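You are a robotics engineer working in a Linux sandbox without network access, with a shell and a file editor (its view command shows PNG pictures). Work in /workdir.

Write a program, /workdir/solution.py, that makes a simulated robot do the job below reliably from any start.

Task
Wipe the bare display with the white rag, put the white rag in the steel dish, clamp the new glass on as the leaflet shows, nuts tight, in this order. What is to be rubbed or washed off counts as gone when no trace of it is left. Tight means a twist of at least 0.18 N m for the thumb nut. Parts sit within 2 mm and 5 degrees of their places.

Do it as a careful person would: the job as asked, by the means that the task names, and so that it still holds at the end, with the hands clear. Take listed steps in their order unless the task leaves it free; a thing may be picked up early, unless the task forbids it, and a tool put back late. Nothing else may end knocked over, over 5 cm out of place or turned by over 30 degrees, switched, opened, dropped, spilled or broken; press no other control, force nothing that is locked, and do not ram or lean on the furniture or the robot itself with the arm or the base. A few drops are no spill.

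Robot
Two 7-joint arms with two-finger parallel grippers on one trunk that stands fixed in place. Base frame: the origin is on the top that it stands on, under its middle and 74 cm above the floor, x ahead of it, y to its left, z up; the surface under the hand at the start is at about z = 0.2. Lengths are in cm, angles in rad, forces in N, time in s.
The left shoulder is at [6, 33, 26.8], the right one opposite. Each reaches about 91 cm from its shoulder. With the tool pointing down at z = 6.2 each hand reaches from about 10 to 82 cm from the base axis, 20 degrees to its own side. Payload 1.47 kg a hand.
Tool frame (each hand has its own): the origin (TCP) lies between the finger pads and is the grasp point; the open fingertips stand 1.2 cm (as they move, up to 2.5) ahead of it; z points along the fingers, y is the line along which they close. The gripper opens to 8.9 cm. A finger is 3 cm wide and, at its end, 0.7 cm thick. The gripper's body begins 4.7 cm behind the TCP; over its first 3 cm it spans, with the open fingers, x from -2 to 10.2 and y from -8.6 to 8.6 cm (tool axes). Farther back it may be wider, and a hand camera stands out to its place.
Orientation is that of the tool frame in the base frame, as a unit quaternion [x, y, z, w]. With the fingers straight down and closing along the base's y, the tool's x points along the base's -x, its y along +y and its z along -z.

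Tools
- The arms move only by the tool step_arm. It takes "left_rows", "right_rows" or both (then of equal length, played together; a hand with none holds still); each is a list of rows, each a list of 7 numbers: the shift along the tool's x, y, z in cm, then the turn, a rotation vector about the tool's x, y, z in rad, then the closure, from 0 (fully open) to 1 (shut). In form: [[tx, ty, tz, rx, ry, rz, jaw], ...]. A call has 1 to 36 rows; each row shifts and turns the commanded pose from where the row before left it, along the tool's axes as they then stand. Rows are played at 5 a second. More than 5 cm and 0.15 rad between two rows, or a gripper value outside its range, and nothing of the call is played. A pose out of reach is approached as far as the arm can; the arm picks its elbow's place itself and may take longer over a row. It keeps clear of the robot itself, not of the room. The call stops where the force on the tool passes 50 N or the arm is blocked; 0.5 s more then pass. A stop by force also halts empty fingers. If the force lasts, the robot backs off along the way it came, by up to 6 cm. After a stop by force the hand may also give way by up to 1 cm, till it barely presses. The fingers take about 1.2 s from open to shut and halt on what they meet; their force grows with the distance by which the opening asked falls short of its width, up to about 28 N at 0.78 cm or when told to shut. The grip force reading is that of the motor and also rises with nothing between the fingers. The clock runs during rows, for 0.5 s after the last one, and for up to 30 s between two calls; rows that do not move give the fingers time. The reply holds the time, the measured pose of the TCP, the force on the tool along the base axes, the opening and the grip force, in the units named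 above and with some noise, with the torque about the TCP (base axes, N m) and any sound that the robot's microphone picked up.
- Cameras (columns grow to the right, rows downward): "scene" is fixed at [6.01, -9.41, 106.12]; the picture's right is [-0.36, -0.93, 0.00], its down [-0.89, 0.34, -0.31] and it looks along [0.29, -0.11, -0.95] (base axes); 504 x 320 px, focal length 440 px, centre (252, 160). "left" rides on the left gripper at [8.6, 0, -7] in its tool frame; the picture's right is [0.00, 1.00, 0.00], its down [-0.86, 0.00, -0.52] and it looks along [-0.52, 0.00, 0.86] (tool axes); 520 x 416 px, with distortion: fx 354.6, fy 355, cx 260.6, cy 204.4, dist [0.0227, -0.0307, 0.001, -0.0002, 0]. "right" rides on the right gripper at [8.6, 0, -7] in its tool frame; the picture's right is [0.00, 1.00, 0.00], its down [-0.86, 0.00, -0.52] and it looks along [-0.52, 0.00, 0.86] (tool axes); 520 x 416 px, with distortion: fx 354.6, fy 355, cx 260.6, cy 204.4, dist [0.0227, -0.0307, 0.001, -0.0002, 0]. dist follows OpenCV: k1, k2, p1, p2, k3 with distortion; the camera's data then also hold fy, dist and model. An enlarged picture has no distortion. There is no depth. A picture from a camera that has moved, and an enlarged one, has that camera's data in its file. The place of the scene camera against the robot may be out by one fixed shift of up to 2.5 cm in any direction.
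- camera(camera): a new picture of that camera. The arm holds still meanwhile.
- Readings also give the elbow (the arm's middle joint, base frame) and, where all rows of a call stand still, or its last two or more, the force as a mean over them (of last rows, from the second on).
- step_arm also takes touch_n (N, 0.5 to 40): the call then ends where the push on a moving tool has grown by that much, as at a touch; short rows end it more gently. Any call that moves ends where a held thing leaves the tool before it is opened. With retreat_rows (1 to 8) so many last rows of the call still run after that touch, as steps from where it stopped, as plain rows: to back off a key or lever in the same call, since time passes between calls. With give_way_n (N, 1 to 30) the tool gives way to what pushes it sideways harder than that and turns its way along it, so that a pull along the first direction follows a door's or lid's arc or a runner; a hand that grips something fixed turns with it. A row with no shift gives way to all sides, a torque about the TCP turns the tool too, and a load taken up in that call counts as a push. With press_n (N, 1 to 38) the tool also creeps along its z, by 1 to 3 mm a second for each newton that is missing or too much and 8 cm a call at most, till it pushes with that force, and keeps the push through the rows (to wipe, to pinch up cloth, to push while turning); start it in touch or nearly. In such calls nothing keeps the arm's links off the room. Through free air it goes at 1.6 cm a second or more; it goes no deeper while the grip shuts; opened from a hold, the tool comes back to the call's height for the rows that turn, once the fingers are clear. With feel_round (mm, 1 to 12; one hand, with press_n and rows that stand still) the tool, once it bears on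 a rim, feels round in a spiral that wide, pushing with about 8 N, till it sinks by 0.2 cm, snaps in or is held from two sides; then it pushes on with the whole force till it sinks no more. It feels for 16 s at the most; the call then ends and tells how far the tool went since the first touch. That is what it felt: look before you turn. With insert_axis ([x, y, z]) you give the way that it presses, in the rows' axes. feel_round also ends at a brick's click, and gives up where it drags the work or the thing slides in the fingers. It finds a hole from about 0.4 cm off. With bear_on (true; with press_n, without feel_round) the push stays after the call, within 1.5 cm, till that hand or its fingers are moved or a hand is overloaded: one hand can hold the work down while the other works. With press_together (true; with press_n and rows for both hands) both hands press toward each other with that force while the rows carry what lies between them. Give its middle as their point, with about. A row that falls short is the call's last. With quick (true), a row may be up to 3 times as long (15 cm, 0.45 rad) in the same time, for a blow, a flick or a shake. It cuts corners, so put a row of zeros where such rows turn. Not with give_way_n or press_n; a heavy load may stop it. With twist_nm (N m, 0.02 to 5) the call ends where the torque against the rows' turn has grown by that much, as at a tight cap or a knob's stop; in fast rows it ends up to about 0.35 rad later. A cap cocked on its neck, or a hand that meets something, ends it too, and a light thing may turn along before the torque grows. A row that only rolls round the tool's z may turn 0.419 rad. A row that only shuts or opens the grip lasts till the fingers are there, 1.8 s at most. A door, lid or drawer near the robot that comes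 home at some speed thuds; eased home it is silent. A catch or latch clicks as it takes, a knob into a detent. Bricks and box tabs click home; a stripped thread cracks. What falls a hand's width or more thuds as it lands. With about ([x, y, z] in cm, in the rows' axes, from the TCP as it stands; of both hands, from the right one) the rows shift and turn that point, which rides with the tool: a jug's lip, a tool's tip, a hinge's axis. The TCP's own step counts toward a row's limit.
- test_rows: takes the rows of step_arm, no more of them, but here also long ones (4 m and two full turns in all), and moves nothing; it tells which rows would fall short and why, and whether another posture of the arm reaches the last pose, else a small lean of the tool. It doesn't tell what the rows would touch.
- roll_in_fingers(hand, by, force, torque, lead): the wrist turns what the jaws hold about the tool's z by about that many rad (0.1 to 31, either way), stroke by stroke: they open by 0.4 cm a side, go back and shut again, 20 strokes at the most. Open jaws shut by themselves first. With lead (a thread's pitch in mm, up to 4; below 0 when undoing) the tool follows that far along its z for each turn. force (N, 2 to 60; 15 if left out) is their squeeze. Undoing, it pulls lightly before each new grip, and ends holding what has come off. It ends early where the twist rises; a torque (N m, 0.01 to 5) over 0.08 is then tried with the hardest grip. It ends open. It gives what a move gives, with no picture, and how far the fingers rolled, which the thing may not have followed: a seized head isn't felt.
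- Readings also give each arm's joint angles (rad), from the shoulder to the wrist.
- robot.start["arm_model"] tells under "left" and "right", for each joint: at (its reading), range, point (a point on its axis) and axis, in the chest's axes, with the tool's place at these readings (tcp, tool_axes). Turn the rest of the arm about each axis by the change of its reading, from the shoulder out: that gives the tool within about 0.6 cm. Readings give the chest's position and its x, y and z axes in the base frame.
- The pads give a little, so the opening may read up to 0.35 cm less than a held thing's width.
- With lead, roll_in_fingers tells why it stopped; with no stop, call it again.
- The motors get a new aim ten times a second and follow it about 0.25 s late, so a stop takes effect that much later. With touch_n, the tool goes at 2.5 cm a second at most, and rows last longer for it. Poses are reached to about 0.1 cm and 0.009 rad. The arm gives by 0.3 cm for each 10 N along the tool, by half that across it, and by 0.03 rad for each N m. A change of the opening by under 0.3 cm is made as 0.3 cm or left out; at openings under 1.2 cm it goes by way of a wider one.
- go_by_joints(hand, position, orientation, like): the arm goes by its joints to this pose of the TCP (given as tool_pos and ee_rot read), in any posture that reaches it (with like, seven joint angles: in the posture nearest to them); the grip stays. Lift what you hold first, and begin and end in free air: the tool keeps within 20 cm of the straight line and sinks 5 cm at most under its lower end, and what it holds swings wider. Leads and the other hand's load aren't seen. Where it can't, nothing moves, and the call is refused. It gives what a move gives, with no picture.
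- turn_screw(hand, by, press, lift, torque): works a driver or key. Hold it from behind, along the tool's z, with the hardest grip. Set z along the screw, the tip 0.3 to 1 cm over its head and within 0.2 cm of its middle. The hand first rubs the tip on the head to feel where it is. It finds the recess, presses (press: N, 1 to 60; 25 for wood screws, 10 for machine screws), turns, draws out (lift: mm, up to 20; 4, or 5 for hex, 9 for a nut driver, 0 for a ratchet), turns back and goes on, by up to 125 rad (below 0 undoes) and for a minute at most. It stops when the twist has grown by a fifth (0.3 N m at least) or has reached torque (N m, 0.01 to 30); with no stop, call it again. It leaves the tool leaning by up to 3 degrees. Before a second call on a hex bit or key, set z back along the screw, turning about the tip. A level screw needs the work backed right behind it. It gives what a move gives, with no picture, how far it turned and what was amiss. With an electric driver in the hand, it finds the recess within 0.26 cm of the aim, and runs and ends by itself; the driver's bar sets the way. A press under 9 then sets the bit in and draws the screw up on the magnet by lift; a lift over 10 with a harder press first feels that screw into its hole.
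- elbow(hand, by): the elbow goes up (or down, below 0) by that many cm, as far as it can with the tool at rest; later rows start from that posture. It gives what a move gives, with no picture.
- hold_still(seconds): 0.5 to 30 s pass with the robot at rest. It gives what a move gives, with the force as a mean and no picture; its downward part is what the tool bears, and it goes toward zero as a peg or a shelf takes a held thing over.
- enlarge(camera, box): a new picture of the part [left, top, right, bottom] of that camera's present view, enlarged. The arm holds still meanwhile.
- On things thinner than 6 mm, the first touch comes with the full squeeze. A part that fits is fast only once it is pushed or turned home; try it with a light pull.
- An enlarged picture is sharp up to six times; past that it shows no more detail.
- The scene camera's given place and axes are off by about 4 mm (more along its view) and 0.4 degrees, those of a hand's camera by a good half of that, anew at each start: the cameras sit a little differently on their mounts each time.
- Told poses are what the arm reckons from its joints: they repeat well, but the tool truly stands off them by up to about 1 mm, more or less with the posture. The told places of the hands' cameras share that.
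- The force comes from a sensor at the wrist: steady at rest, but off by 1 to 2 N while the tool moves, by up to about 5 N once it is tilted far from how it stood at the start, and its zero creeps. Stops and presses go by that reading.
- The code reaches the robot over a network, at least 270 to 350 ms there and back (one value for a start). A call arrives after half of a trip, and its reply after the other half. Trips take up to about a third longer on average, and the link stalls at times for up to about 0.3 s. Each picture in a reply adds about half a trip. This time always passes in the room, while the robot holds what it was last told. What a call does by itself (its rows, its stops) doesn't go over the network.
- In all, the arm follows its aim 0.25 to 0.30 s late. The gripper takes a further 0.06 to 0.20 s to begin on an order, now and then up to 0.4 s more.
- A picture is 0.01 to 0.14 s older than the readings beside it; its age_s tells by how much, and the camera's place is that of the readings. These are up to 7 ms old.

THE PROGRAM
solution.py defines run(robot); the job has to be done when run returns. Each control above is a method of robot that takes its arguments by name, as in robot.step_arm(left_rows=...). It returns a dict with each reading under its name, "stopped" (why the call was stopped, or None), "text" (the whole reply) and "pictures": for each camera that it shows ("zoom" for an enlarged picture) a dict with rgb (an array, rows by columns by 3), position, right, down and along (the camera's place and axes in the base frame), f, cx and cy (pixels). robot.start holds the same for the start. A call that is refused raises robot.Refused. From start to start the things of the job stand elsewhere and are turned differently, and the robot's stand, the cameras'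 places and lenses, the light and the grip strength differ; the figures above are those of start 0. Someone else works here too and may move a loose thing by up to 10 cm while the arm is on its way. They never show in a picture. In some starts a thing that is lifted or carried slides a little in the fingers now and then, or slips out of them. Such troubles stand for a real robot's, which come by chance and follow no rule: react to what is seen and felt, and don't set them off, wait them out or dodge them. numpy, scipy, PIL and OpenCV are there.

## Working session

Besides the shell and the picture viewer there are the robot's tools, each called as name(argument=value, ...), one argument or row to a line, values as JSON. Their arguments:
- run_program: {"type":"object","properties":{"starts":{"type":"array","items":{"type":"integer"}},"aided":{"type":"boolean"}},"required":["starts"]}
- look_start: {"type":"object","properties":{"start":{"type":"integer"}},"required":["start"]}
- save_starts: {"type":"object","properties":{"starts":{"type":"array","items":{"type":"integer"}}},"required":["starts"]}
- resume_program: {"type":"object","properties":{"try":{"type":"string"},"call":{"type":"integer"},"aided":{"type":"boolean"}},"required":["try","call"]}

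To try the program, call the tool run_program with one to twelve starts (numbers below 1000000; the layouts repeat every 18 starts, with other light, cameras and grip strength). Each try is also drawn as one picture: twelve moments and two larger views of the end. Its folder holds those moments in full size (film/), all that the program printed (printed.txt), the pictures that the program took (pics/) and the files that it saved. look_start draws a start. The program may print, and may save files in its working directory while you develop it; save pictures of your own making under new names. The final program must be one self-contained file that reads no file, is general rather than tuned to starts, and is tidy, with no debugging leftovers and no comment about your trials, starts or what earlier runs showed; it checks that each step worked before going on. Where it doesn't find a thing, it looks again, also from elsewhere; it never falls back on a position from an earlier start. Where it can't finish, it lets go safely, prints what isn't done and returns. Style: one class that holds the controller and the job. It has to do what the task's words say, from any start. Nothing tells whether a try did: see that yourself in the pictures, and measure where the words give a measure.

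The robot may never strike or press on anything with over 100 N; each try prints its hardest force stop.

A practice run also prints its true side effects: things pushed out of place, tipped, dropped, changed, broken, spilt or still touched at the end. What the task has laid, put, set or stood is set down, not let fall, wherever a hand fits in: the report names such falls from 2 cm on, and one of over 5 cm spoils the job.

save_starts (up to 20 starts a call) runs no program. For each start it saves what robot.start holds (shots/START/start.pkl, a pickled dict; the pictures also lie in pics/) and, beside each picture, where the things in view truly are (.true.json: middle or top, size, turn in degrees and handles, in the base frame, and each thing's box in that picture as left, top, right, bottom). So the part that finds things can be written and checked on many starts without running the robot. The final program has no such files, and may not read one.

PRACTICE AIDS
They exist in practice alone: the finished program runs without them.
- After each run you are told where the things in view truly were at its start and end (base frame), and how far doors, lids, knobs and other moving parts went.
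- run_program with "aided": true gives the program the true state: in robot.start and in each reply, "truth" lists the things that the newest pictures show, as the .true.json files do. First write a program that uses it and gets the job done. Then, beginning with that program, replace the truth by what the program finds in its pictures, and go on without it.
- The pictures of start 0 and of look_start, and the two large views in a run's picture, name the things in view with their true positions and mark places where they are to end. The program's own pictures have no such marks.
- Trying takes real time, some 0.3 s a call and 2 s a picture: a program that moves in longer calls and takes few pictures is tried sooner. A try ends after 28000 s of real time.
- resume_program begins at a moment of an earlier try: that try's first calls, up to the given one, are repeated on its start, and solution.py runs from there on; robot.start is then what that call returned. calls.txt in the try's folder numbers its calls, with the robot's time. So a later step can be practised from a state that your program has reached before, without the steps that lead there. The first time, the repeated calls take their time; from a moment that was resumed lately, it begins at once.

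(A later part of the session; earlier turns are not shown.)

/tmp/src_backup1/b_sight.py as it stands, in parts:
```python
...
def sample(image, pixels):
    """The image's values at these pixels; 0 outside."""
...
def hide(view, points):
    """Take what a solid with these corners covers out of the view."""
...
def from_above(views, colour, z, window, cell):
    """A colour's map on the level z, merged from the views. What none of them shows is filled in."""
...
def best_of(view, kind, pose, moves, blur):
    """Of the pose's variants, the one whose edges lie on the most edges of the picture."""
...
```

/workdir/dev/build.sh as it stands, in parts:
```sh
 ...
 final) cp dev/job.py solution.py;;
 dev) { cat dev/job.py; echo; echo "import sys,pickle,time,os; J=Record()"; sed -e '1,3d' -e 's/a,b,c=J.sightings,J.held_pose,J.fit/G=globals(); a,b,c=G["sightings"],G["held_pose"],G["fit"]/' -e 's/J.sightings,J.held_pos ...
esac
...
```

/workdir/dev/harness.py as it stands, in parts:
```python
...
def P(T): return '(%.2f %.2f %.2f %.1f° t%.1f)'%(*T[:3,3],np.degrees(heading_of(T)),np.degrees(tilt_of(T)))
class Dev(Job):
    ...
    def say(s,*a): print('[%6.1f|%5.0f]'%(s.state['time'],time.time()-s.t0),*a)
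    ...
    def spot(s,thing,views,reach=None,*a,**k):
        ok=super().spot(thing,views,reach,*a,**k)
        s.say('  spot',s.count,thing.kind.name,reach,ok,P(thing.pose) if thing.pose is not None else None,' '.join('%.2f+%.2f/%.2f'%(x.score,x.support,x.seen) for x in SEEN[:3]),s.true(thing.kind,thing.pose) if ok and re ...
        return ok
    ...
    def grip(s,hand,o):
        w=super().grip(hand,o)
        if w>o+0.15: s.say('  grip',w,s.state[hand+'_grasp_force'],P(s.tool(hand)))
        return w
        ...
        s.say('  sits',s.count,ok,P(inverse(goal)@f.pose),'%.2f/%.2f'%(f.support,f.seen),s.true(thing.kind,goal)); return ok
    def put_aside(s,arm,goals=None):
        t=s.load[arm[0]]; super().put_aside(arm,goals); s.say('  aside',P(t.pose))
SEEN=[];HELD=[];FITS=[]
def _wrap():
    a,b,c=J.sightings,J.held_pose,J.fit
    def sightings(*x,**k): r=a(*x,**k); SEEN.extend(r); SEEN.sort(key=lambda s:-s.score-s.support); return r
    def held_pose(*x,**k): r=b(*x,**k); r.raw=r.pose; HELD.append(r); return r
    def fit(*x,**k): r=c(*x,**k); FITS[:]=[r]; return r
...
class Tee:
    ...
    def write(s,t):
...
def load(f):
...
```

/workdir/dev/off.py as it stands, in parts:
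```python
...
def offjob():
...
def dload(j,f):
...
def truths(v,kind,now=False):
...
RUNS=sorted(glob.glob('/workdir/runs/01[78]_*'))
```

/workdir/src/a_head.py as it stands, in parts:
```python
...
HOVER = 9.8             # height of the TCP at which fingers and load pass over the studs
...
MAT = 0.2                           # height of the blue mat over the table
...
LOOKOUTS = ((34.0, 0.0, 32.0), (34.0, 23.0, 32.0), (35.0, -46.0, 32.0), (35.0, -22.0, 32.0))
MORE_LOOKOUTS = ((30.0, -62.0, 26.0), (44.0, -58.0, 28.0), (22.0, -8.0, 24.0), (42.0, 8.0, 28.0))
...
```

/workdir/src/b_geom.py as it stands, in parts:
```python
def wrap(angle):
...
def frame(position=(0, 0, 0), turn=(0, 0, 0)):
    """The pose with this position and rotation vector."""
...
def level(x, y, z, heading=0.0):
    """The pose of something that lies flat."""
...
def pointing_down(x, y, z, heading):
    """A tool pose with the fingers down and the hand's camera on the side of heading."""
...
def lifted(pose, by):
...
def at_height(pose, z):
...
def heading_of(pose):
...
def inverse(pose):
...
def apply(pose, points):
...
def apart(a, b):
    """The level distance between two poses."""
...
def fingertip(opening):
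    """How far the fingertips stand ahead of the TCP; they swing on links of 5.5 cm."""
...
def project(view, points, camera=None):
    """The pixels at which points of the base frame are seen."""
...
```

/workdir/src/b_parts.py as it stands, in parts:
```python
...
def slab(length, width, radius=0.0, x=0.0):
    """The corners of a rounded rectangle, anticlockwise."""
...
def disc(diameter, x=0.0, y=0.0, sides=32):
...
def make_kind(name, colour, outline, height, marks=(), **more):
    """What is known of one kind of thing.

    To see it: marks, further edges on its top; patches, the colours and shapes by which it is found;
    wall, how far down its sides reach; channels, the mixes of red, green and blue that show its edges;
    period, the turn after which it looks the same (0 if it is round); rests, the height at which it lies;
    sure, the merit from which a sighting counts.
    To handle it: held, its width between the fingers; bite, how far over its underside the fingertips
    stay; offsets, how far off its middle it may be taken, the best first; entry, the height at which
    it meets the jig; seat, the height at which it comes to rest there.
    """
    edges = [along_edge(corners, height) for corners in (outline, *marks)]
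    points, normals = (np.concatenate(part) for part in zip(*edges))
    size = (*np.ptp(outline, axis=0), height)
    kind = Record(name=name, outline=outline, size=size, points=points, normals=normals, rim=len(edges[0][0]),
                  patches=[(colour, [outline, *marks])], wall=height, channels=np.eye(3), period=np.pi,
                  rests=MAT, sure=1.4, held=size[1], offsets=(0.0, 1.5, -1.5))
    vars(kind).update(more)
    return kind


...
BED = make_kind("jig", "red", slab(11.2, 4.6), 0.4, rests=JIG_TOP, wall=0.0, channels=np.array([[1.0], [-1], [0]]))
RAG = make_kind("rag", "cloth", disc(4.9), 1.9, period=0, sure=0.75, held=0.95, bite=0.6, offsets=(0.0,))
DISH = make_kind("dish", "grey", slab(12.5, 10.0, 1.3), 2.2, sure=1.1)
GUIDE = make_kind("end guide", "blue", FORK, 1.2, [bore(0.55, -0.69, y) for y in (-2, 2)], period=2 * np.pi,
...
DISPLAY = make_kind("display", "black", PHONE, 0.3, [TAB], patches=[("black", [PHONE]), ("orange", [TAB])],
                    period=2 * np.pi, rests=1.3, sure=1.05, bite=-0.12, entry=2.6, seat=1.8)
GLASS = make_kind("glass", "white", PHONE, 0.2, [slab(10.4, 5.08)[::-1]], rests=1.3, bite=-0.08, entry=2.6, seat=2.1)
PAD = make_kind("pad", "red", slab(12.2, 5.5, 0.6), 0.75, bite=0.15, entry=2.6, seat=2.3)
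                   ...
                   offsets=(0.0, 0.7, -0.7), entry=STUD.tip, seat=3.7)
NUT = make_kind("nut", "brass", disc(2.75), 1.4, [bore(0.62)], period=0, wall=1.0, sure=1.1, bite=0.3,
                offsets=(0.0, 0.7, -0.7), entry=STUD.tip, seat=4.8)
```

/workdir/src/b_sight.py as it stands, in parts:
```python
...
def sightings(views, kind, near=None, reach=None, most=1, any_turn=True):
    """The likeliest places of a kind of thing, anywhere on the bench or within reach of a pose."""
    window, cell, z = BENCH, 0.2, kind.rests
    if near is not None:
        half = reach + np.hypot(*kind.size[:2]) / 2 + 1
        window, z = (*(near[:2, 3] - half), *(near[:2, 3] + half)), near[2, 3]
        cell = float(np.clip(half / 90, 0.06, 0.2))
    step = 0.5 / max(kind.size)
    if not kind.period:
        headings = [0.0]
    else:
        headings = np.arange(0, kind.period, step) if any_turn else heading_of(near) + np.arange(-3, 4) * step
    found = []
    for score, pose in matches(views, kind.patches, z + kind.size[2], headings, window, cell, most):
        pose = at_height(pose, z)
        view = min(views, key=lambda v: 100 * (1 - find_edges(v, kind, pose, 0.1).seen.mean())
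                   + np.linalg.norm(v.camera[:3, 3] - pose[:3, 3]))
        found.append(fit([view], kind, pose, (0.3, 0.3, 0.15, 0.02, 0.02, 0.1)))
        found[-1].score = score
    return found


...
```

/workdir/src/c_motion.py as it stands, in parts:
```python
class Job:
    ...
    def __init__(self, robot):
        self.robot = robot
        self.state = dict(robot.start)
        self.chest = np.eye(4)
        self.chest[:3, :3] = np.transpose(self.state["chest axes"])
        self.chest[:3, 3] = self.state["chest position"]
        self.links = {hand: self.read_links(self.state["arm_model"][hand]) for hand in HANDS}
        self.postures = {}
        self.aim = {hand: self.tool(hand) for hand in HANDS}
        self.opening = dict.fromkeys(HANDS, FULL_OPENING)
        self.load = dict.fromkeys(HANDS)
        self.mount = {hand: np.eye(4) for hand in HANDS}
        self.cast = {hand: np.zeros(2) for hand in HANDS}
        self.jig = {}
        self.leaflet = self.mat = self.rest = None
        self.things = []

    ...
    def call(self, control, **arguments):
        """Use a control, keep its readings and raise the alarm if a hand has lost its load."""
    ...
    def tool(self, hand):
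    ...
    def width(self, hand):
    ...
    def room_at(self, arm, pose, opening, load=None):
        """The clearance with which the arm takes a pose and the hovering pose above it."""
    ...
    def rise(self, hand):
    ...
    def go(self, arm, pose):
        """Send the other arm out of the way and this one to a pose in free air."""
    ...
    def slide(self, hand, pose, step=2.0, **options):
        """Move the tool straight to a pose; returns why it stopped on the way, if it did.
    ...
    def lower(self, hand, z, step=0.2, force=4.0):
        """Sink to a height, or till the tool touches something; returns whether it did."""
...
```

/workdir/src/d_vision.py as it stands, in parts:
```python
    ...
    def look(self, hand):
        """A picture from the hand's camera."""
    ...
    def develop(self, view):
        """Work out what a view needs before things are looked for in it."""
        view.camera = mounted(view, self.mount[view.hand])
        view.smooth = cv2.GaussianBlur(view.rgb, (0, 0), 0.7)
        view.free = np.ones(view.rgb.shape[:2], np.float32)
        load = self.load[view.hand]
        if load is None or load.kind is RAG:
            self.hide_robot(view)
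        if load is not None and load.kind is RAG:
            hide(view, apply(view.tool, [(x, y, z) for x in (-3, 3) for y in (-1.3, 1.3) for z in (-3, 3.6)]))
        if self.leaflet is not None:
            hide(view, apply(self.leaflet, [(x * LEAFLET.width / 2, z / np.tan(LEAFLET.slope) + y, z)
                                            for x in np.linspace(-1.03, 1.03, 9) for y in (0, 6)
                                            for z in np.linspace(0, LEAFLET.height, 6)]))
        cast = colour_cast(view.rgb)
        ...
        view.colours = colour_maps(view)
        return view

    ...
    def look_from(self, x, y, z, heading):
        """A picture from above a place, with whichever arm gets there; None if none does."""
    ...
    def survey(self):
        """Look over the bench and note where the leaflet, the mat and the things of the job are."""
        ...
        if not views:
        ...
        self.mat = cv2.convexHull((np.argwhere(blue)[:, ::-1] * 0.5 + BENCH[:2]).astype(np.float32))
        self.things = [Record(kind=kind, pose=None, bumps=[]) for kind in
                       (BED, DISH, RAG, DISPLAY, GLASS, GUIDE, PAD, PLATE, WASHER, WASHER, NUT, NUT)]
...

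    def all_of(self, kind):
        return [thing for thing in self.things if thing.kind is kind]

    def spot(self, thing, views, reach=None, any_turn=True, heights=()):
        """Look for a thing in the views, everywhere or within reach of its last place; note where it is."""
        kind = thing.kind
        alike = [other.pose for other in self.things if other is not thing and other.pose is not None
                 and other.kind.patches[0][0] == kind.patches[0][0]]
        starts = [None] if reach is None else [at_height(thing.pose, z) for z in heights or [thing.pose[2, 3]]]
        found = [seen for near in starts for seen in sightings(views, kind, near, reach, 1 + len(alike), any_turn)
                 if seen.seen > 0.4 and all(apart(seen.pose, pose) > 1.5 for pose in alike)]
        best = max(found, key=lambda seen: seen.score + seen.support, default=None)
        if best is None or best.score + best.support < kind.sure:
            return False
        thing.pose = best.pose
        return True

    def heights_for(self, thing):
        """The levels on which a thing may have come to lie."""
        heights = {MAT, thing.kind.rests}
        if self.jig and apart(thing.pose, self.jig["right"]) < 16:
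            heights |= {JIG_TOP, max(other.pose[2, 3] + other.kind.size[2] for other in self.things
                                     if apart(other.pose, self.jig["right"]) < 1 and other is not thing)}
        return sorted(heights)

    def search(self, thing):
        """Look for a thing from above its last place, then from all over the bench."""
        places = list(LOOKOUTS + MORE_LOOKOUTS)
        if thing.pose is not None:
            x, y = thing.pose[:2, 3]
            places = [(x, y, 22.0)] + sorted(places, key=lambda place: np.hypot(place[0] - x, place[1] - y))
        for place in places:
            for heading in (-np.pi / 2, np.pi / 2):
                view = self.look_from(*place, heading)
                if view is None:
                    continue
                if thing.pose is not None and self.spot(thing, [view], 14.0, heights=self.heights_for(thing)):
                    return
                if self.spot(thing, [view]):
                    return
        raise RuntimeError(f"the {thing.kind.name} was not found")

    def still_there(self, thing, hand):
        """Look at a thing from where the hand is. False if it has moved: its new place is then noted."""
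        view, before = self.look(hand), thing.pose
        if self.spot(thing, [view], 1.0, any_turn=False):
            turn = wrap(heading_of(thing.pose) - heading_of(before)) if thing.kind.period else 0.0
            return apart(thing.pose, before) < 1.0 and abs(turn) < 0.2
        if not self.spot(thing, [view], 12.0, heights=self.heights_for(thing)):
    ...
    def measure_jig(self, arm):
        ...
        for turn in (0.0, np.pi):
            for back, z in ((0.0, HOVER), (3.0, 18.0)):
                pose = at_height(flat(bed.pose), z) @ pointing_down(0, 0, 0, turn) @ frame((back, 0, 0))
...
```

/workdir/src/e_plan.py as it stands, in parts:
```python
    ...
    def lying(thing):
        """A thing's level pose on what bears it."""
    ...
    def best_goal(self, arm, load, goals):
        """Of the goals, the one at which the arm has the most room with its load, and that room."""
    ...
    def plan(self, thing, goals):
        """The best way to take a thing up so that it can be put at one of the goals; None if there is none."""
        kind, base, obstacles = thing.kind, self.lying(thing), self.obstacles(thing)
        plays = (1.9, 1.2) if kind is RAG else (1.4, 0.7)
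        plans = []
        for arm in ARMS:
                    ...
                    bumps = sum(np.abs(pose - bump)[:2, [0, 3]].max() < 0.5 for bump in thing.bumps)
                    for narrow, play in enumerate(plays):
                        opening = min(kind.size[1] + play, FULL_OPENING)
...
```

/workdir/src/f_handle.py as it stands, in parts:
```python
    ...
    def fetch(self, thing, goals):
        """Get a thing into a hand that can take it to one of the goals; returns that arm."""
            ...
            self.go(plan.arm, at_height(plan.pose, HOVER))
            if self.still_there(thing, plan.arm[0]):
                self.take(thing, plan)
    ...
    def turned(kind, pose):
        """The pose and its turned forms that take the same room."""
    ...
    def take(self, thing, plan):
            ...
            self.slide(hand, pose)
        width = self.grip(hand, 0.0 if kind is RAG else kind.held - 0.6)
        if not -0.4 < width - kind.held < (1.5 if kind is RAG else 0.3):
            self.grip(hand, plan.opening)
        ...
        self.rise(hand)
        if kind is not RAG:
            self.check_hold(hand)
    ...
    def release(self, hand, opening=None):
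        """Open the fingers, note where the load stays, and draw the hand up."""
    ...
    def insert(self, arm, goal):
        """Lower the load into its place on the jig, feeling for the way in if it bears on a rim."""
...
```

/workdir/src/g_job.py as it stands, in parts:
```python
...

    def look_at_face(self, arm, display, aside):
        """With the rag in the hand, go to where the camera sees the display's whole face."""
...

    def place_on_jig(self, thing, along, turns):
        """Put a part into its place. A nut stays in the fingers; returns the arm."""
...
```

View /workdir/dev/m.png

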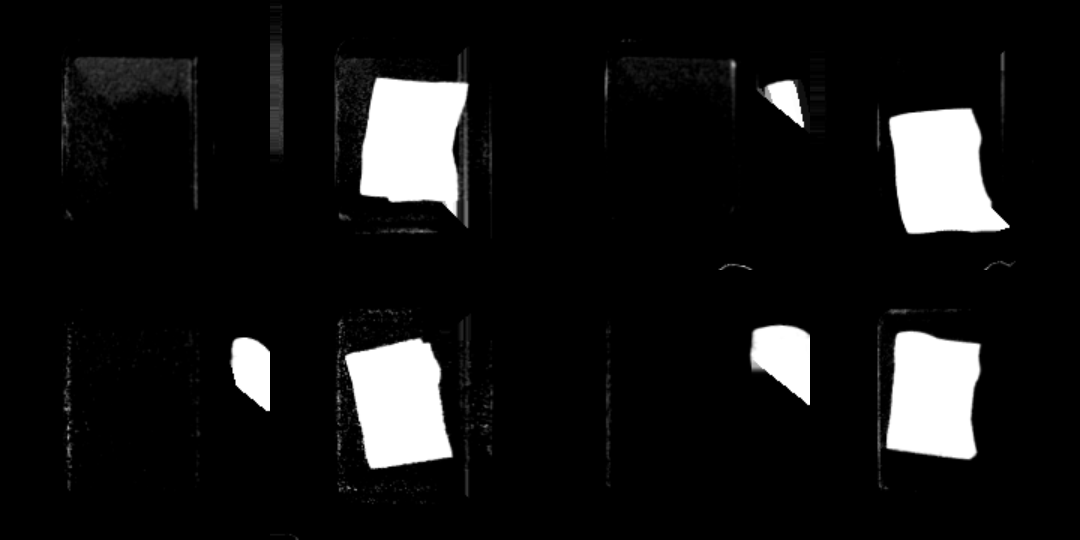

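```bash
cd /workdir && cat > dev/ed.py <<'E'
def sub(path,*pairs):
    p='/workdir/'+path; s=open(p).read()
    for a,b in zip(pairs[::2],pairs[1::2]):
        assert s.count(a)==1,(path,s.count(a),a[:80])
        s=s.replace(a,b)
    open(p,'w').write(s)
def between(path,start,end,new):
    p='/workdir/'+path; s=open(p).read(); i=s.index(start); k=s.index(end,i) if end else len(s)
    open(p,'w').write(s[:i]+new+s[k:])
E
python3 - <<'E'
import sys; sys.path.insert(0,'/workdir/dev')
from ed import *
sub('src/b_parts.py',
'''RAG = make_kind("rag", "cloth", disc(4.9), 1.9, period=0, sure=0.75, held=0.95, bite=0.6, offsets=(0.0,))
''','''RAG = make_kind("rag", "cloth", disc(5.4), 2.2, period=0, soft=True, held=0.95, bite=0.6, offsets=(0.0,))
SPREAD_RAG = make_kind("rag", "cloth", slab(8.0, 6.4), 1.0, soft=True, held=0.95, bite=0.15, offsets=(0.0,))
''',
'rests=MAT, sure=1.4, held','rests=MAT, sure=1.4, soft=False, held',
'bite=-0.12','bite=-0.18','bite=-0.08','bite=-0.27','disc(2.75)','disc(2.7)')
sub('src/b_sight.py',
'''    step = 0.5 / max(kind.size)
''','''    if kind.soft:
        return rags_in(views, window, z)
    step = 0.5 / max(kind.size)
''',
'''def sightings(''','''def rags_in(views, window, z):
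    """Patches of cloth of the rag's size, folded or spread."""
    cloth = from_above(views, "cloth", z + 1.3, window, 0.2)
    mask = cv2.morphologyEx((cloth > 0.6).astype(np.uint8), cv2.MORPH_OPEN, np.ones((7, 7)))
    found = []
    for outline in cv2.findContours(mask, cv2.RETR_EXTERNAL, cv2.CHAIN_APPROX_NONE)[0]:
        middle, sides, degrees = cv2.minAreaRect(outline)
        area = cv2.contourArea(outline) * 0.2 ** 2
        if 12 < area < 75 and max(sides) * 0.2 < 13:
            pose = level(*(np.array(middle) * 0.2 + window[:2]), z, np.radians(degrees + 90 * (sides[1] > sides[0])))
            rim = apply(pose, np.c_[slab(max(sides) * 0.2, min(sides) * 0.2, 1.0), np.full(20, 1.3)])
            found.append(Record(kind=SPREAD_RAG if area > 38 else RAG, pose=pose, area=area,
                                score=cloth[cv2.fillPoly(0 * mask, [outline], 1) > 0].mean(),
                                support=area / np.prod(sides) / 0.2 ** 2,
                                seen=max(sample(view.free, project(view, rim)).mean() for view in views)))
    return found


def sightings(''')
between('src/d_vision.py','    def all_of(','    def heights_for(','''    def all_of(self, kind):
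        return [thing for thing in self.things if thing.kind.name == kind.name]

    def spot(self, thing, views, reach=None, any_turn=True, heights=()):
        """Look for a thing in the views, everywhere or within reach of its last place; note where it is."""
        kind = thing.kind
        alike = [other.pose for other in self.things if other is not thing and other.pose is not None
                 and other.kind.patches[0][0] == kind.patches[0][0]]
        starts = [None] if reach is None else [at_height(thing.pose, z) for z in heights or [thing.pose[2, 3]]]
        found = [seen for near in starts for seen in sightings(views, kind, near, reach, 1 + len(alike), any_turn)
                 if seen.seen > 0.4 and all(apart(seen.pose, pose) > 1.5 for pose in alike)]
        best = max(found, key=lambda seen: seen.score + seen.support, default=None)
        sure = best is not None and best.score + best.support > kind.sure
        if not any_turn and not kind.soft:
            again = refound(views[0], kind, thing.pose)
            if again.seen > 0.4 and again.support > max(0.8, best.support + 0.05 if sure else 0):
                best, sure = again, True
        if sure:
            thing.kind, thing.pose = best.kind, best.pose
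        thing.hint = best.pose if not sure and best is not None and best.score > 0.5 else None
        return sure

''')
sub('src/b_sight.py','''def held_pose(''','''def refound(view, kind, last):
    """A thing's pose by its edges alone, close to where it last was; for when glare hides its colour."""
    shifts = np.arange(-0.72, 0.73, 0.12)
    moves = [level(x, y, 0, turn) for x in shifts for y in shifts for turn in ((-0.03, 0, 0.03) if kind.period else (0,))]
    return fit([view], kind, best_of(view, kind, last, moves, 0.08), (0.3, 0.3, 0.15, 0.02, 0.02, 0.05))


def face_of(views, pose):
    """The brightness of the display's face, 20 cells a cm. The darkest view counts, which removes glare."""
    x, y = np.meshgrid(np.arange(-5.2, 5.6, 0.05), np.arange(-2.5, 2.5, 0.05))
    faces = []
    for view in views:
        pixels = project(view, apply(refound(view, DISPLAY, pose).pose, np.stack([x, y, 0 * x + DISPLAY.size[2]], -1)))
        faces.append(np.where(sample(view.free, pixels) > 0.99, sample(view.rgb.mean(2), pixels), 255))
    return np.min([cv2.GaussianBlur(face.astype(np.float32), (0, 0), 3) for face in faces], 0)


def smear_left(before, after):
    """How much of the smear's mottled pattern still shows on the face where it shows most (0 to 1)."""
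    old, new = (face - cv2.GaussianBlur(face, (0, 0), 10) for face in (before, after))
    plain = cv2.dilate(np.maximum(before / 2, after), np.ones((21, 21))) < 50
    shared, whole = (cv2.GaussianBlur(plain * old * other, (0, 0), 16) for other in (new, old))
    return float((shared / (whole + 0.5 * whole.mean() + 0.1)).max())


def held_pose(''')
sub('src/d_vision.py',
'Record(kind=kind, pose=None, bumps=[])','Record(kind=kind, pose=None, hint=None, bumps=[])',
'if load is None or load.kind is RAG:','if load is None or load.kind.soft:',
'''        if load is not None and load.kind is RAG:
            hide(view, apply(view.tool, [(x, y, z) for x in (-3, 3) for y in (-1.3, 1.3) for z in (-3, 3.6)]))''',
'''        if load is not None and load.kind.soft:
            hide(view, apply(view.tool, [(x, y, z) for x in (-3, 4) for y in (-1.6, 1.6) for z in (-3, 3.6)]))''',
'((0.0, HOVER), (3.0, 18.0))','((0.0, HOVER), (9.0, 17.0))',
'''            turn = wrap(heading_of(thing.pose) - heading_of(before)) if thing.kind.period else 0.0
            return apart(thing.pose, before) < 1.0 and abs(turn) < 0.2''',
'''            turn = np.sin(heading_of(thing.pose) - heading_of(before)) if thing.kind.period else 0.0
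            return apart(thing.pose, before) < 1.0 and abs(turn) < 0.2 and thing.kind is kind''',
'view, before = self.look(hand), thing.pose','view, kind, before = self.look(hand), thing.kind, thing.pose')
between('src/d_vision.py','    def search(','    def still_there(','''    def search(self, thing):
        """Look for a thing from above its last place and what resembles it, then from all over the bench."""
        places, tried = list(LOOKOUTS + MORE_LOOKOUTS), []
        if thing.pose is not None:
            x, y = thing.pose[:2, 3]
            places = [(x, y, 22.0)] + sorted(places, key=lambda place: np.hypot(place[0] - x, place[1] - y))
        while places:
            if thing.hint is not None and len(tried) < 4 and all(apart(thing.hint, hint) > 3 for hint in tried):
                tried.append(thing.hint)
                places.insert(0, (*thing.hint[:2, 3], 16.0))
            place = places.pop(0)
            for heading in (np.pi / 2, -np.pi / 2):
                view = self.look_from(*place, heading)
                if view is None:
                    continue
                if thing.pose is not None and self.spot(thing, [view], 14.0, heights=self.heights_for(thing)):
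                    return
                if self.spot(thing, [view]):
                    return
        raise RuntimeError(f"the {thing.kind.name} was not found")

''')
sub('src/e_plan.py','''        plays = (1.9, 1.2) if kind is RAG else (1.4, 0.7)
''','','enumerate(plays)','enumerate((1.4, 0.7))')
sub('src/f_handle.py','0.0 if kind is RAG else','0.0 if kind.soft else','(1.5 if kind is RAG else 0.3)','(2.0 if kind.soft else 0.3)','if kind is not RAG:','if not kind.soft:')
between('src/g_job.py','    def look_at_face(','    def place_on_jig(','''    def over_face(self, arm, display, aside):
        """With the rag in the hand, go to where the camera sees the display's whole face."""
        poses = [at_height(self.lying(display), 21.0) @ pointing_down(0, 0, 0, turn) @ frame((-1.0, aside, 0))
                 for turn in (0.0, np.pi)]
        self.go(arm, max(poses, key=lambda pose: min(self.room_at(arm, pose, 1.0), 3.0)
                         - 0.2 * abs(wrap(heading_of(pose) - heading_of(self.aim[arm[0]])))))

    def inspect_face(self, display):
        """Take the rag to the display and look at its face from two sides; returns the arm and the face."""
        for _ in range(5):
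            arm = self.fetch(self.all_of(RAG)[0], self.turned(DISPLAY, lifted(self.lying(display), DISPLAY.size[2])))
            self.over_face(arm, display, 3.5)
            first, before = self.look(arm[0]), display.pose
            self.over_face(arm, display, -3.5)
            second = self.look(arm[0])
            if self.still_there(display, second) and refound(first, DISPLAY, before).support > 0.5:
                return arm, face_of([first, second], display.pose)
        raise RuntimeError("the display could not be seen well")

    def wipe_display(self):
        """Wipe till no trace of the smear shows, and then once more."""
        display = self.all_of(DISPLAY)[0]
        arm, face = self.inspect_face(display)
        self.smear = face if self.smear is None else self.smear
        clean = 0
        for count in range(6):
            self.rub(arm, lifted(self.lying(display), DISPLAY.size[2]), count % 2)
            arm, face = self.inspect_face(display)
            clean = clean + 1 if smear_left(self.smear, face) < 0.12 else 0
            if clean == 2:
                return
        print("A trace may be left on the display.")

    def rub(self, arm, face, reverse):
        """One round of zigzag strokes over the face, from its middle to either end."""
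        hand, bare = arm[0], face[2, 3] + fingertip(self.width(arm[0]))
        poses = [at_height(face, HOVER) @ pointing_down(0, 0, 0, np.pi * turn) for turn in (reverse, 1 - reverse)]
        self.go(arm, max(poses, key=lambda pose: min(self.room_at(arm, at_height(pose, bare), 1.0), 4.0)))
        if not self.lower(hand, bare + 0.3, step=0.3, force=2.5):
            raise RuntimeError("too little of the rag stands out of the fingers")
        stops = [(0.0, 0.0)]
        for end in (1, -1):
            stops += [(end * along, across) for along in (1.6, 3.2, 3.2) for across in (1.7, -1.7)] + [(0.0, 0.0)]
        rows = [row for a, b in zip(stops, stops[1:]) for row in self.rows(hand, level(*a, 0), level(*b, 0), 0.9)]
        for first in range(0, len(rows), 24):
            stopped = self.call("step_arm", **{hand + "_rows": rows[first:first + 24]}, press_n=4)["stopped"]
            self.aim[hand] = self.tool(hand)
            if stopped or self.tool(hand)[2, 3] < bare - 0.1:
                raise RuntimeError("the rag did not glide over the display")
        self.rise(hand)

    def stow_rag(self):
        """Lay the rag into the dish, the fingers opening along it."""
        rag, dish = self.all_of(RAG)[0], self.all_of(DISH)[0]
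        for _ in range(5):
            floors = self.turned(DISH, self.lying(dish) @ level(0, 0, 0.4, np.pi / 2))
            arm = self.fetch(rag, floors)
            hand, best = arm[0], self.best_goal(arm, rag, floors)[0]
            self.go(arm, at_height(floors[best] @ inverse(rag.in_hand), 18.0) @ frame((-1.5, 0, 0)))
            if self.still_there(dish, self.look(hand)):
                break
        else:
            raise RuntimeError("the dish could not be seen well")
        self.go(arm, pointing_down(*dish.pose[:2, 3], HOVER, heading_of(self.aim[hand])))
        self.lower(hand, floors[0][2, 3] + fingertip(self.width(hand)) + 0.3, step=0.3, force=2.5)
        self.release(hand, 6.0)
        self.slide(hand, lifted(self.aim[hand], 4.0))
        view = self.look(hand)
        if not self.spot(rag, [view], 8.0):
            self.search(rag)
        self.still_there(dish, view)
        if np.any(np.abs(inverse(dish.pose) @ rag.pose)[:2, 3] > (3.0, 2.5)):
            raise RuntimeError("the rag does not lie in the dish")

''')
sub('src/d_vision.py','''    def still_there(self, thing, hand):
        """Look at a thing from where the hand is. False if it has moved: its new place is then noted."""
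        view, kind, before = self.look(hand), thing.kind, thing.pose''','''    def still_there(self, thing, view):
        """Whether a view shows a thing where it last was. If not, it is sought and its new place noted."""
        kind, before = thing.kind, thing.pose''')
sub('src/f_handle.py','self.still_there(thing, plan.arm[0])','self.still_there(thing, self.look(plan.arm[0]))')
sub('src/c_motion.py','self.leaflet = self.mat = self.rest = None','self.leaflet = self.mat = self.rest = self.smear = None')
sub('dev/harness.py',"        ok=super().spot(thing,views,reach,*a,**k)","        SEEN.clear(); ok=super().spot(thing,views,reach,*a,**k)",
"for x in SEEN[:3]),","for x in SEEN[:2]),[round(x.area) for x in SEEN if hasattr(x,'area')] or '',",
"s.state[hand+'_grasp_force'],P(s.tool(hand)))","s.state[hand+'_grasp_force'],P(s.tool(hand)),s.state[hand+'_wrist_force'])",
"if w>o+0.15: s.say","if w>o+0.15 or sys._getframe(1).f_code.co_name=='take': s.say",
"    def put_aside(","""    def inspect_face(s,d):
        arm,face=super().inspect_face(d); np.save(f'face{s.count:03d}.npy',face)
        if s.smear is not None: s.say('  smear %.3f'%smear_left(s.smear,face))
        return arm,face
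    def put_aside(""")
E
sh dev/build.sh && cat > dev/w3.py <<'E'
from off import *
for r in RUNS:
    j=offjob(); V=[dload(j,f) for f in sorted(glob.glob(r+'/v*survey.pkl'))]
    L=[t for t in V[-1].truth if t['name']=='leaflet'][0]; j.leaflet=level(*L['centre'][:2],0,np.radians(L['yaw']))@frame((0,-9.65,0)); V=[j.develop(v) for v in V]
    T=truths(V[-1],RAG)[0]; H=[dload(j,f) for f in glob.glob(r+'/v*_rag.pkl')]
    print(r[-8:],[' '.join(['%.1f %.2f+%.2f/%.2f a%.0f'%(apart(s.pose,T),s.score,s.support,s.seen,s.area) for s in S]) for S in (sightings(V,RAG),sightings(H,RAG,at_height(T,.2),1) if H else [])])
for n in (0,1,7,12):
    r='/workdir/runs/021_start%d'%n; j=offjob()
    v=dload(j,sorted(glob.glob(r+'/v*_stow_rag.pkl'))[0]); D=truths(v,DISH)[0]
    print([(P(inverse(D)@s.pose),'%.2f+%.2f/%.2f a%.0f'%(s.score,s.support,s.seen,s.area)) for s in sightings([v],RAG,at_height(D,.5),8)],['%.2f+%.2f'%(s.score,s.support) for s in sightings([v],DISH,at_height(D,.2),1,1,False)])
    V=[v for v in (dload(j,f) for f in sorted(glob.glob(r+'/v*_display_still_there.pkl'))) if v.load][-3:]; T=at_height(truths(V[0],DISPLAY)[0],1.3)
    F=[face_of([v],T) for v in V]; print('  smear',[round(smear_left(F[0],f),3) for f in F],['%.2f %s'%(x.support,P(inverse(T)@x.pose)) for x in (refound(v,DISPLAY,T@level(.3,-.3,0,.02)) for v in V)])
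E
python3 dev/w3.py
```

```text
_start13 ['63.1 0.73+0.54/0.25 a74 0.2 0.95+0.92/1.00 a19 57.5 0.98+0.69/0.50 a14 63.0 0.71+0.64/0.25 a26', '0.4 1.00+0.87/1.00 a21']
7_start7 ['34.4 0.99+0.70/0.19 a31 0.2 0.98+0.91/1.00 a16 65.5 0.65+0.79/0.30 a16 62.5 0.79+0.51/0.60 a43', '0.1 1.00+0.85/1.00 a25']
8_start0 ['58.0 0.69+0.75/0.45 a15 0.3 0.96+0.91/1.00 a18', '0.2 1.00+0.93/1.00 a21']
8_start1 ['0.4 0.97+0.94/1.00 a19 68.0 0.63+1.00/0.01 a23', '0.4 1.00+0.94/1.00 a22']
_start12 ['0.4 0.97+0.91/1.00 a18', '0.8 0.99+0.87/1.00 a21']
_start14 ['0.6 0.97+0.91/1.00 a18 59.2 0.99+0.72/0.40 a17', '0.8 1.00+0.94/1.00 a21']
_start15 ['0.5 0.97+0.92/1.00 a19', '0.2 1.00+0.97/1.00 a22']
_start17 ['0.9 0.97+0.94/1.00 a19', '0.4 1.00+0.96/1.00 a24']
8_start2 ['35.4 1.00+0.68/0.05 a25 0.6 0.96+0.94/1.00 a18', '0.8 1.00+0.91/1.00 a20']
8_start5 ['0.5 0.96+0.92/1.00 a18', '0.2 0.99+0.85/1.00 a23']
8_start6 ['71.0 0.68+1.00/0.20 a15 0.5 0.98+0.95/1.00 a17 55.3 0.82+0.78/0.40 a29', '0.3 0.99+0.96/1.00 a22']
8_start8 ['35.2 1.00+0.64/0.00 a21 0.4 0.97+0.90/1.00 a18', '0.5 0.99+0.91/1.00 a23']
[('(-0.36 0.16 0.30 180.0° t0.0)', '0.99+0.88/1.00 a43')] ['0.77+0.77']
  smear [0.951, 0.067, 0.07] ['0.86 (-0.14 -0.00 -0.07 -0.2° t0.3)', '1.00 (-0.10 -0.02 -0.04 -0.5° t0.3)', '1.00 (-0.16 -0.02 -0.08 -0.4° t0.1)']
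[('(-2.28 -0.47 0.30 175.6° t0.0)', '1.00+0.86/0.85 a41')] ['0.87+0.59']
  smear [0.856, 0.181, 0.364] ['1.00 (0.03 0.05 -0.13 -0.2° t0.3)', '0.92 (0.02 0.04 -0.12 -0.5° t0.3)', '0.99 (0.05 0.02 -0.10 -0.5° t0.3)']
[('(0.09 -0.63 0.30 169.7° t0.0)', '1.00+0.89/1.00 a39')] ['0.83+0.80']
  smear [0.891, 0.402, 0.428] ['0.92 (-0.05 -0.01 -0.07 0.6° t0.2)', '0.99 (-0.01 -0.02 -0.06 0.5° t0.1)', '0.99 (-0.01 -0.01 -0.05 0.4° t0.2)']
[('(0.71 -1.02 0.30 -175.6° t0.0)', '1.00+0.90/1.00 a38')] ['0.81+0.79']
  smear [0.933, 0.328, 0.323] ['0.96 (-0.07 0.01 -0.05 -0.5° t0.1)', '1.00 (-0.08 -0.03 -0.07 -0.7° t0.2)', '0.99 (-0.09 -0.05 -0.07 -0.6° t0.2)']
```

```bash
cd /workdir && ls && wc -l src/*.py && cat dev/build.sh && cat src/a_head.py src/b_geom.py src/b_parts.py
```

```text
dev
pics
runs
shots
solution.py
src
start0
   38 src/a_head.py
   93 src/b_geom.py
   78 src/b_parts.py
  309 src/b_sight.py
  302 src/c_motion.py
  169 src/d_vision.py
   86 src/e_plan.py
  149 src/f_handle.py
  166 src/g_job.py
 1390 total
cd /workdir; cat src/*.py > dev/job.py
case "$1" in
 final) cp dev/job.py solution.py;;
 dev) { cat dev/job.py; echo; echo "import sys,pickle,time,os; J=Record()"; sed -e '1,3d' -e 's/a,b,c=J.sightings,J.held_pose,J.fit/G=globals(); a,b,c=G["sightings"],G["held_pose"],G["fit"]/' -e 's/J.sightings,J.held_pose,J.fit=sightings,held_pose,fit/G.update(sightings=sightings,held_pose=held_pose,fit=fit)/' dev/harness.py; echo "def run(robot):"; echo "    j=make(robot); j.skip=\"$2\".split()"; echo "    j.run()"; } > solution.py;;
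esac
python3 -c "import ast;ast.parse(open('/workdir/solution.py').read())"
"""Wipe a phone display, put the rag away and clamp a new cover glass onto the display.

Lengths are in cm and angles in rad. Poses are 4 x 4 matrices in the base frame. A part's own
frame lies in the middle of its underside, x along its length. The jig's frame lies in the
middle of its red bed, x toward the fixed black guide.
"""
from types import SimpleNamespace as Record

import cv2
import numpy as np
from scipy.ndimage import distance_transform_edt
from scipy.spatial.transform import Rotation

HANDS = ("left", "right")

# The robot. An arm is "upright" (wrist nearer to the shoulder than the tool, long reach) or
# "folded" (wrist beyond the tool), which lets it work close to its own column.
ARMS = (("right", "folded"), ("left", "upright"), ("right", "upright"))
FULL_OPENING = 8.89
COLUMN_RADIUS = 7.5
HOVER = 9.8             # height of the TCP at which fingers and load pass over the studs
WALL_FROM_JIG = 62.0    # free room to the right of the jig
PARKING = {ARMS[0]: (14.0, -57.0, 11.0), ARMS[1]: (28.0, 48.0, 22.0), ARMS[2]: (28.0, -56.0, 30.0)}

# The bench.
MAT = 0.2                           # height of the blue mat over the table
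MAT_TINT = np.array([-0.70, 0.19])  # its log(red / green) and log(blue / green) in white light
BENCH = (0.0, -86.0, 66.0, 44.0)    # the part of the table that is searched: x, y to x, y
LOOKOUTS = ((34.0, 0.0, 32.0), (34.0, 23.0, 32.0), (35.0, -46.0, 32.0), (35.0, -22.0, 32.0))
MORE_LOOKOUTS = ((30.0, -62.0, 26.0), (44.0, -58.0, 28.0), (22.0, -8.0, 24.0), (42.0, 8.0, 28.0))
LEAFLET = Record(width=42.0, height=26.7, slope=np.radians(63))

# The jig.
JIG_TOP = 1.4
JIG_MARK = np.array([(x, y, 0.0) for x in (4.2, 4.6, 5.0) for y in (3.8, 4.1, 4.4)])  # its orange triangle
GUIDE_ALONG = 6.515
STUD = Record(along=9.6, tip=5.7, pitch_mm=1.0)
TIGHT_NUT = Record(seat=4.2, torque=0.27)


def wrap(angle):
    return (angle + np.pi) % (2 * np.pi) - np.pi


def frame(position=(0, 0, 0), turn=(0, 0, 0)):
    """The pose with this position and rotation vector."""
    pose = np.eye(4)
    pose[:3, :3] = cv2.Rodrigues(np.array(turn, float))[0]
    pose[:3, 3] = position
    return pose


def level(x, y, z, heading=0.0):
    """The pose of something that lies flat."""
    return frame((x, y, z), (0, 0, heading))


def pointing_down(x, y, z, heading):
    """A tool pose with the fingers down and the hand's camera on the side of heading."""
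    return level(x, y, z, heading) @ frame(turn=(np.pi, 0, 0))


def lifted(pose, by):
    return frame((0, 0, by)) @ pose


def at_height(pose, z):
    return lifted(pose, z - pose[2, 3])


def heading_of(pose):
    return float(np.arctan2(pose[1, 0], pose[0, 0]))


def flat(pose):
    return level(*pose[:3, 3], heading_of(pose))


def tilt_of(pose):
    return float(np.arccos(min(1.0, abs(pose[2, 2]))))


def turn_of(pose):
    return Rotation.from_matrix(pose[:3, :3]).as_rotvec()


def inverse(pose):
    return np.linalg.inv(pose)


def apply(pose, points):
    return np.asarray(points, float) @ pose[:3, :3].T + pose[:3, 3]


def apart(a, b):
    """The level distance between two poses."""
    return float(np.hypot(*(a[:2, 3] - b[:2, 3])))


def distance_to(outline, points):
    """How far level points lie outside an outline; below zero within it."""
    corners = np.reshape(outline, (-1, 2))
    sides = np.roll(corners, -1, 0) - corners
    ways = points[..., None, :] - corners
    share = np.clip((ways * sides).sum(-1) / np.maximum((sides ** 2).sum(-1), 1e-9), 0, 1)
    distance = np.linalg.norm(ways - share[..., None] * sides, axis=-1).min(-1)
    crosses = (ways[..., 1] < 0) != (ways[..., 1] < sides[:, 1])
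    ahead = (ways[..., 0] * sides[:, 1] < ways[..., 1] * sides[:, 0]) == (sides[:, 1] > 0)
    return np.where((crosses & ahead).sum(-1) % 2, -distance, distance)


def fingertip(opening):
    """How far the fingertips stand ahead of the TCP; they swing on links of 5.5 cm."""
    return np.sqrt(5.5 ** 2 - (3.5465 - (FULL_OPENING - opening) / 2) ** 2) - 3.004


def mounted(view, mount):
    """The camera's true pose, given how it sits off its told place on the tool."""
    return view.tool @ mount @ inverse(view.tool) @ view.told


def project(view, points, camera=None):
    """The pixels at which points of the base frame are seen."""
    seen = apply(inverse(view.camera if camera is None else camera), points)
    depth = np.maximum(seen[..., 2], 0.1)
    x, y = seen[..., 0] / depth, seen[..., 1] / depth
    k1, k2, p1, p2, k3 = view.lens
    r = np.minimum(x * x + y * y, 1.2)
    scale = 1 + r * (k1 + r * (k2 + r * k3))
    bent = [x * scale + 2 * p1 * x * y + p2 * (r + 2 * x * x), y * scale + p1 * (r + 2 * y * y) + 2 * p2 * x * y]
    return np.stack(bent, -1) * view.focal + view.centre


# ---------------------------------------------------------------------- the parts


def slab(length, width, radius=0.0, x=0.0):
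    """The corners of a rounded rectangle, anticlockwise."""
    corners = []
    for quarter, (sx, sy) in enumerate(((1, 1), (-1, 1), (-1, -1), (1, -1))):
        for angle in (quarter + np.linspace(0, 1, 5 if radius else 1)) * np.pi / 2:
            corners.append((x + sx * (length / 2 - radius) + radius * np.cos(angle),
                            sy * (width / 2 - radius) + radius * np.sin(angle)))
    return np.array(corners)


def disc(diameter, x=0.0, y=0.0, sides=32):
    angles = np.arange(sides) * 2 * np.pi / sides
    return np.c_[np.cos(angles), np.sin(angles)] * diameter / 2 / np.cos(np.pi / sides) + (x, y)


def bore(diameter, x=0.0, y=0.0):
    return disc(diameter, x, y, 16)[::-1]


def along_edge(corners, z):
    """Points on a polygon at height z, each with the direction that leads out of it."""
    points, normals = [], []
    for start, end in zip(corners, np.roll(corners, -1, 0)):
        length = np.linalg.norm(end - start)
        count = int(np.ceil(length / 0.4))
        for share in (np.arange(count) + 0.5) / count:
            points.append((*(start + share * (end - start)), z))
            normals.append(((end - start)[1] / length, (start - end)[0] / length, 0.0))
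    return np.array(points), np.array(normals)


def make_kind(name, colour, outline, height, marks=(), **more):
    """What is known of one kind of thing.

    To see it: marks, further edges on its top; patches, the colours and shapes by which it is found;
    wall, how far down its sides reach; channels, the mixes of red, green and blue that show its edges;
    period, the turn after which it looks the same (0 if it is round); rests, the height at which it lies;
    sure, the merit from which a sighting counts.
    To handle it: held, its width between the fingers; bite, how far over its underside the fingertips
    stay; offsets, how far off its middle it may be taken, the best first; entry, the height at which
    it meets the jig; seat, the height at which it comes to rest there.
    """
    edges = [along_edge(corners, height) for corners in (outline, *marks)]
    points, normals = (np.concatenate(part) for part in zip(*edges))
    size = (*np.ptp(outline, axis=0), height)
    kind = Record(name=name, outline=outline, size=size, points=points, normals=normals, rim=len(edges[0][0]),
                  patches=[(colour, [outline, *marks])], wall=height, channels=np.eye(3), period=np.pi,
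                  rests=MAT, sure=1.4, soft=False, held=size[1], offsets=(0.0, 1.5, -1.5))
    vars(kind).update(more)
    return kind


PHONE = slab(12.4, 5.7, 0.6)
TAB = slab(0.6, 3.04, x=-5.77)
FORK = np.array([(-1.62, -3.4), (1.62, -3.4), (1.62, -2.88), (0.26, -2.88),
                 (0.26, 2.88), (1.62, 2.88), (1.62, 3.4), (-1.62, 3.4)])

BED = make_kind("jig", "red", slab(11.2, 4.6), 0.4, rests=JIG_TOP, wall=0.0, channels=np.array([[1.0], [-1], [0]]))
RAG = make_kind("rag", "cloth", disc(5.4), 2.2, period=0, soft=True, held=0.95, bite=0.6, offsets=(0.0,))
SPREAD_RAG = make_kind("rag", "cloth", slab(8.0, 6.4), 1.0, soft=True, held=0.95, bite=0.15, offsets=(0.0,))
DISH = make_kind("dish", "grey", slab(12.5, 10.0, 1.3), 2.2, sure=1.1)
GUIDE = make_kind("end guide", "blue", FORK, 1.2, [bore(0.55, -0.69, y) for y in (-2, 2)], period=2 * np.pi,
                  sure=1.2, bite=0.3, offsets=(0.0,), entry=2.6, seat=JIG_TOP)
DISPLAY = make_kind("display", "black", PHONE, 0.3, [TAB], patches=[("black", [PHONE]), ("orange", [TAB])],
                    period=2 * np.pi, rests=1.3, sure=1.05, bite=-0.18, entry=2.6, seat=1.8)
GLASS = make_kind("glass", "white", PHONE, 0.2, [slab(10.4, 5.08)[::-1]], rests=1.3, bite=-0.27, entry=2.6, seat=2.1)
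PAD = make_kind("pad", "red", slab(12.2, 5.5, 0.6), 0.75, bite=0.15, entry=2.6, seat=2.3)
PLATE = make_kind("pressure plate", "dark", slab(22.0, 5.0), 0.8, [bore(0.74, x) for x in (-STUD.along, STUD.along)],
                  bite=0.15, offsets=(2.4, 4.0, 5.5, 7.0), entry=STUD.tip, seat=2.9)
WASHER = make_kind("washer", "white", disc(2.0), 0.5, [bore(0.67)], period=0, sure=1.35, bite=0.08,
                   offsets=(0.0, 0.7, -0.7), entry=STUD.tip, seat=3.7)
NUT = make_kind("nut", "brass", disc(2.7), 1.4, [bore(0.62)], period=0, wall=1.0, sure=1.1, bite=0.3,
                offsets=(0.0, 0.7, -0.7), entry=STUD.tip, seat=4.8)
```

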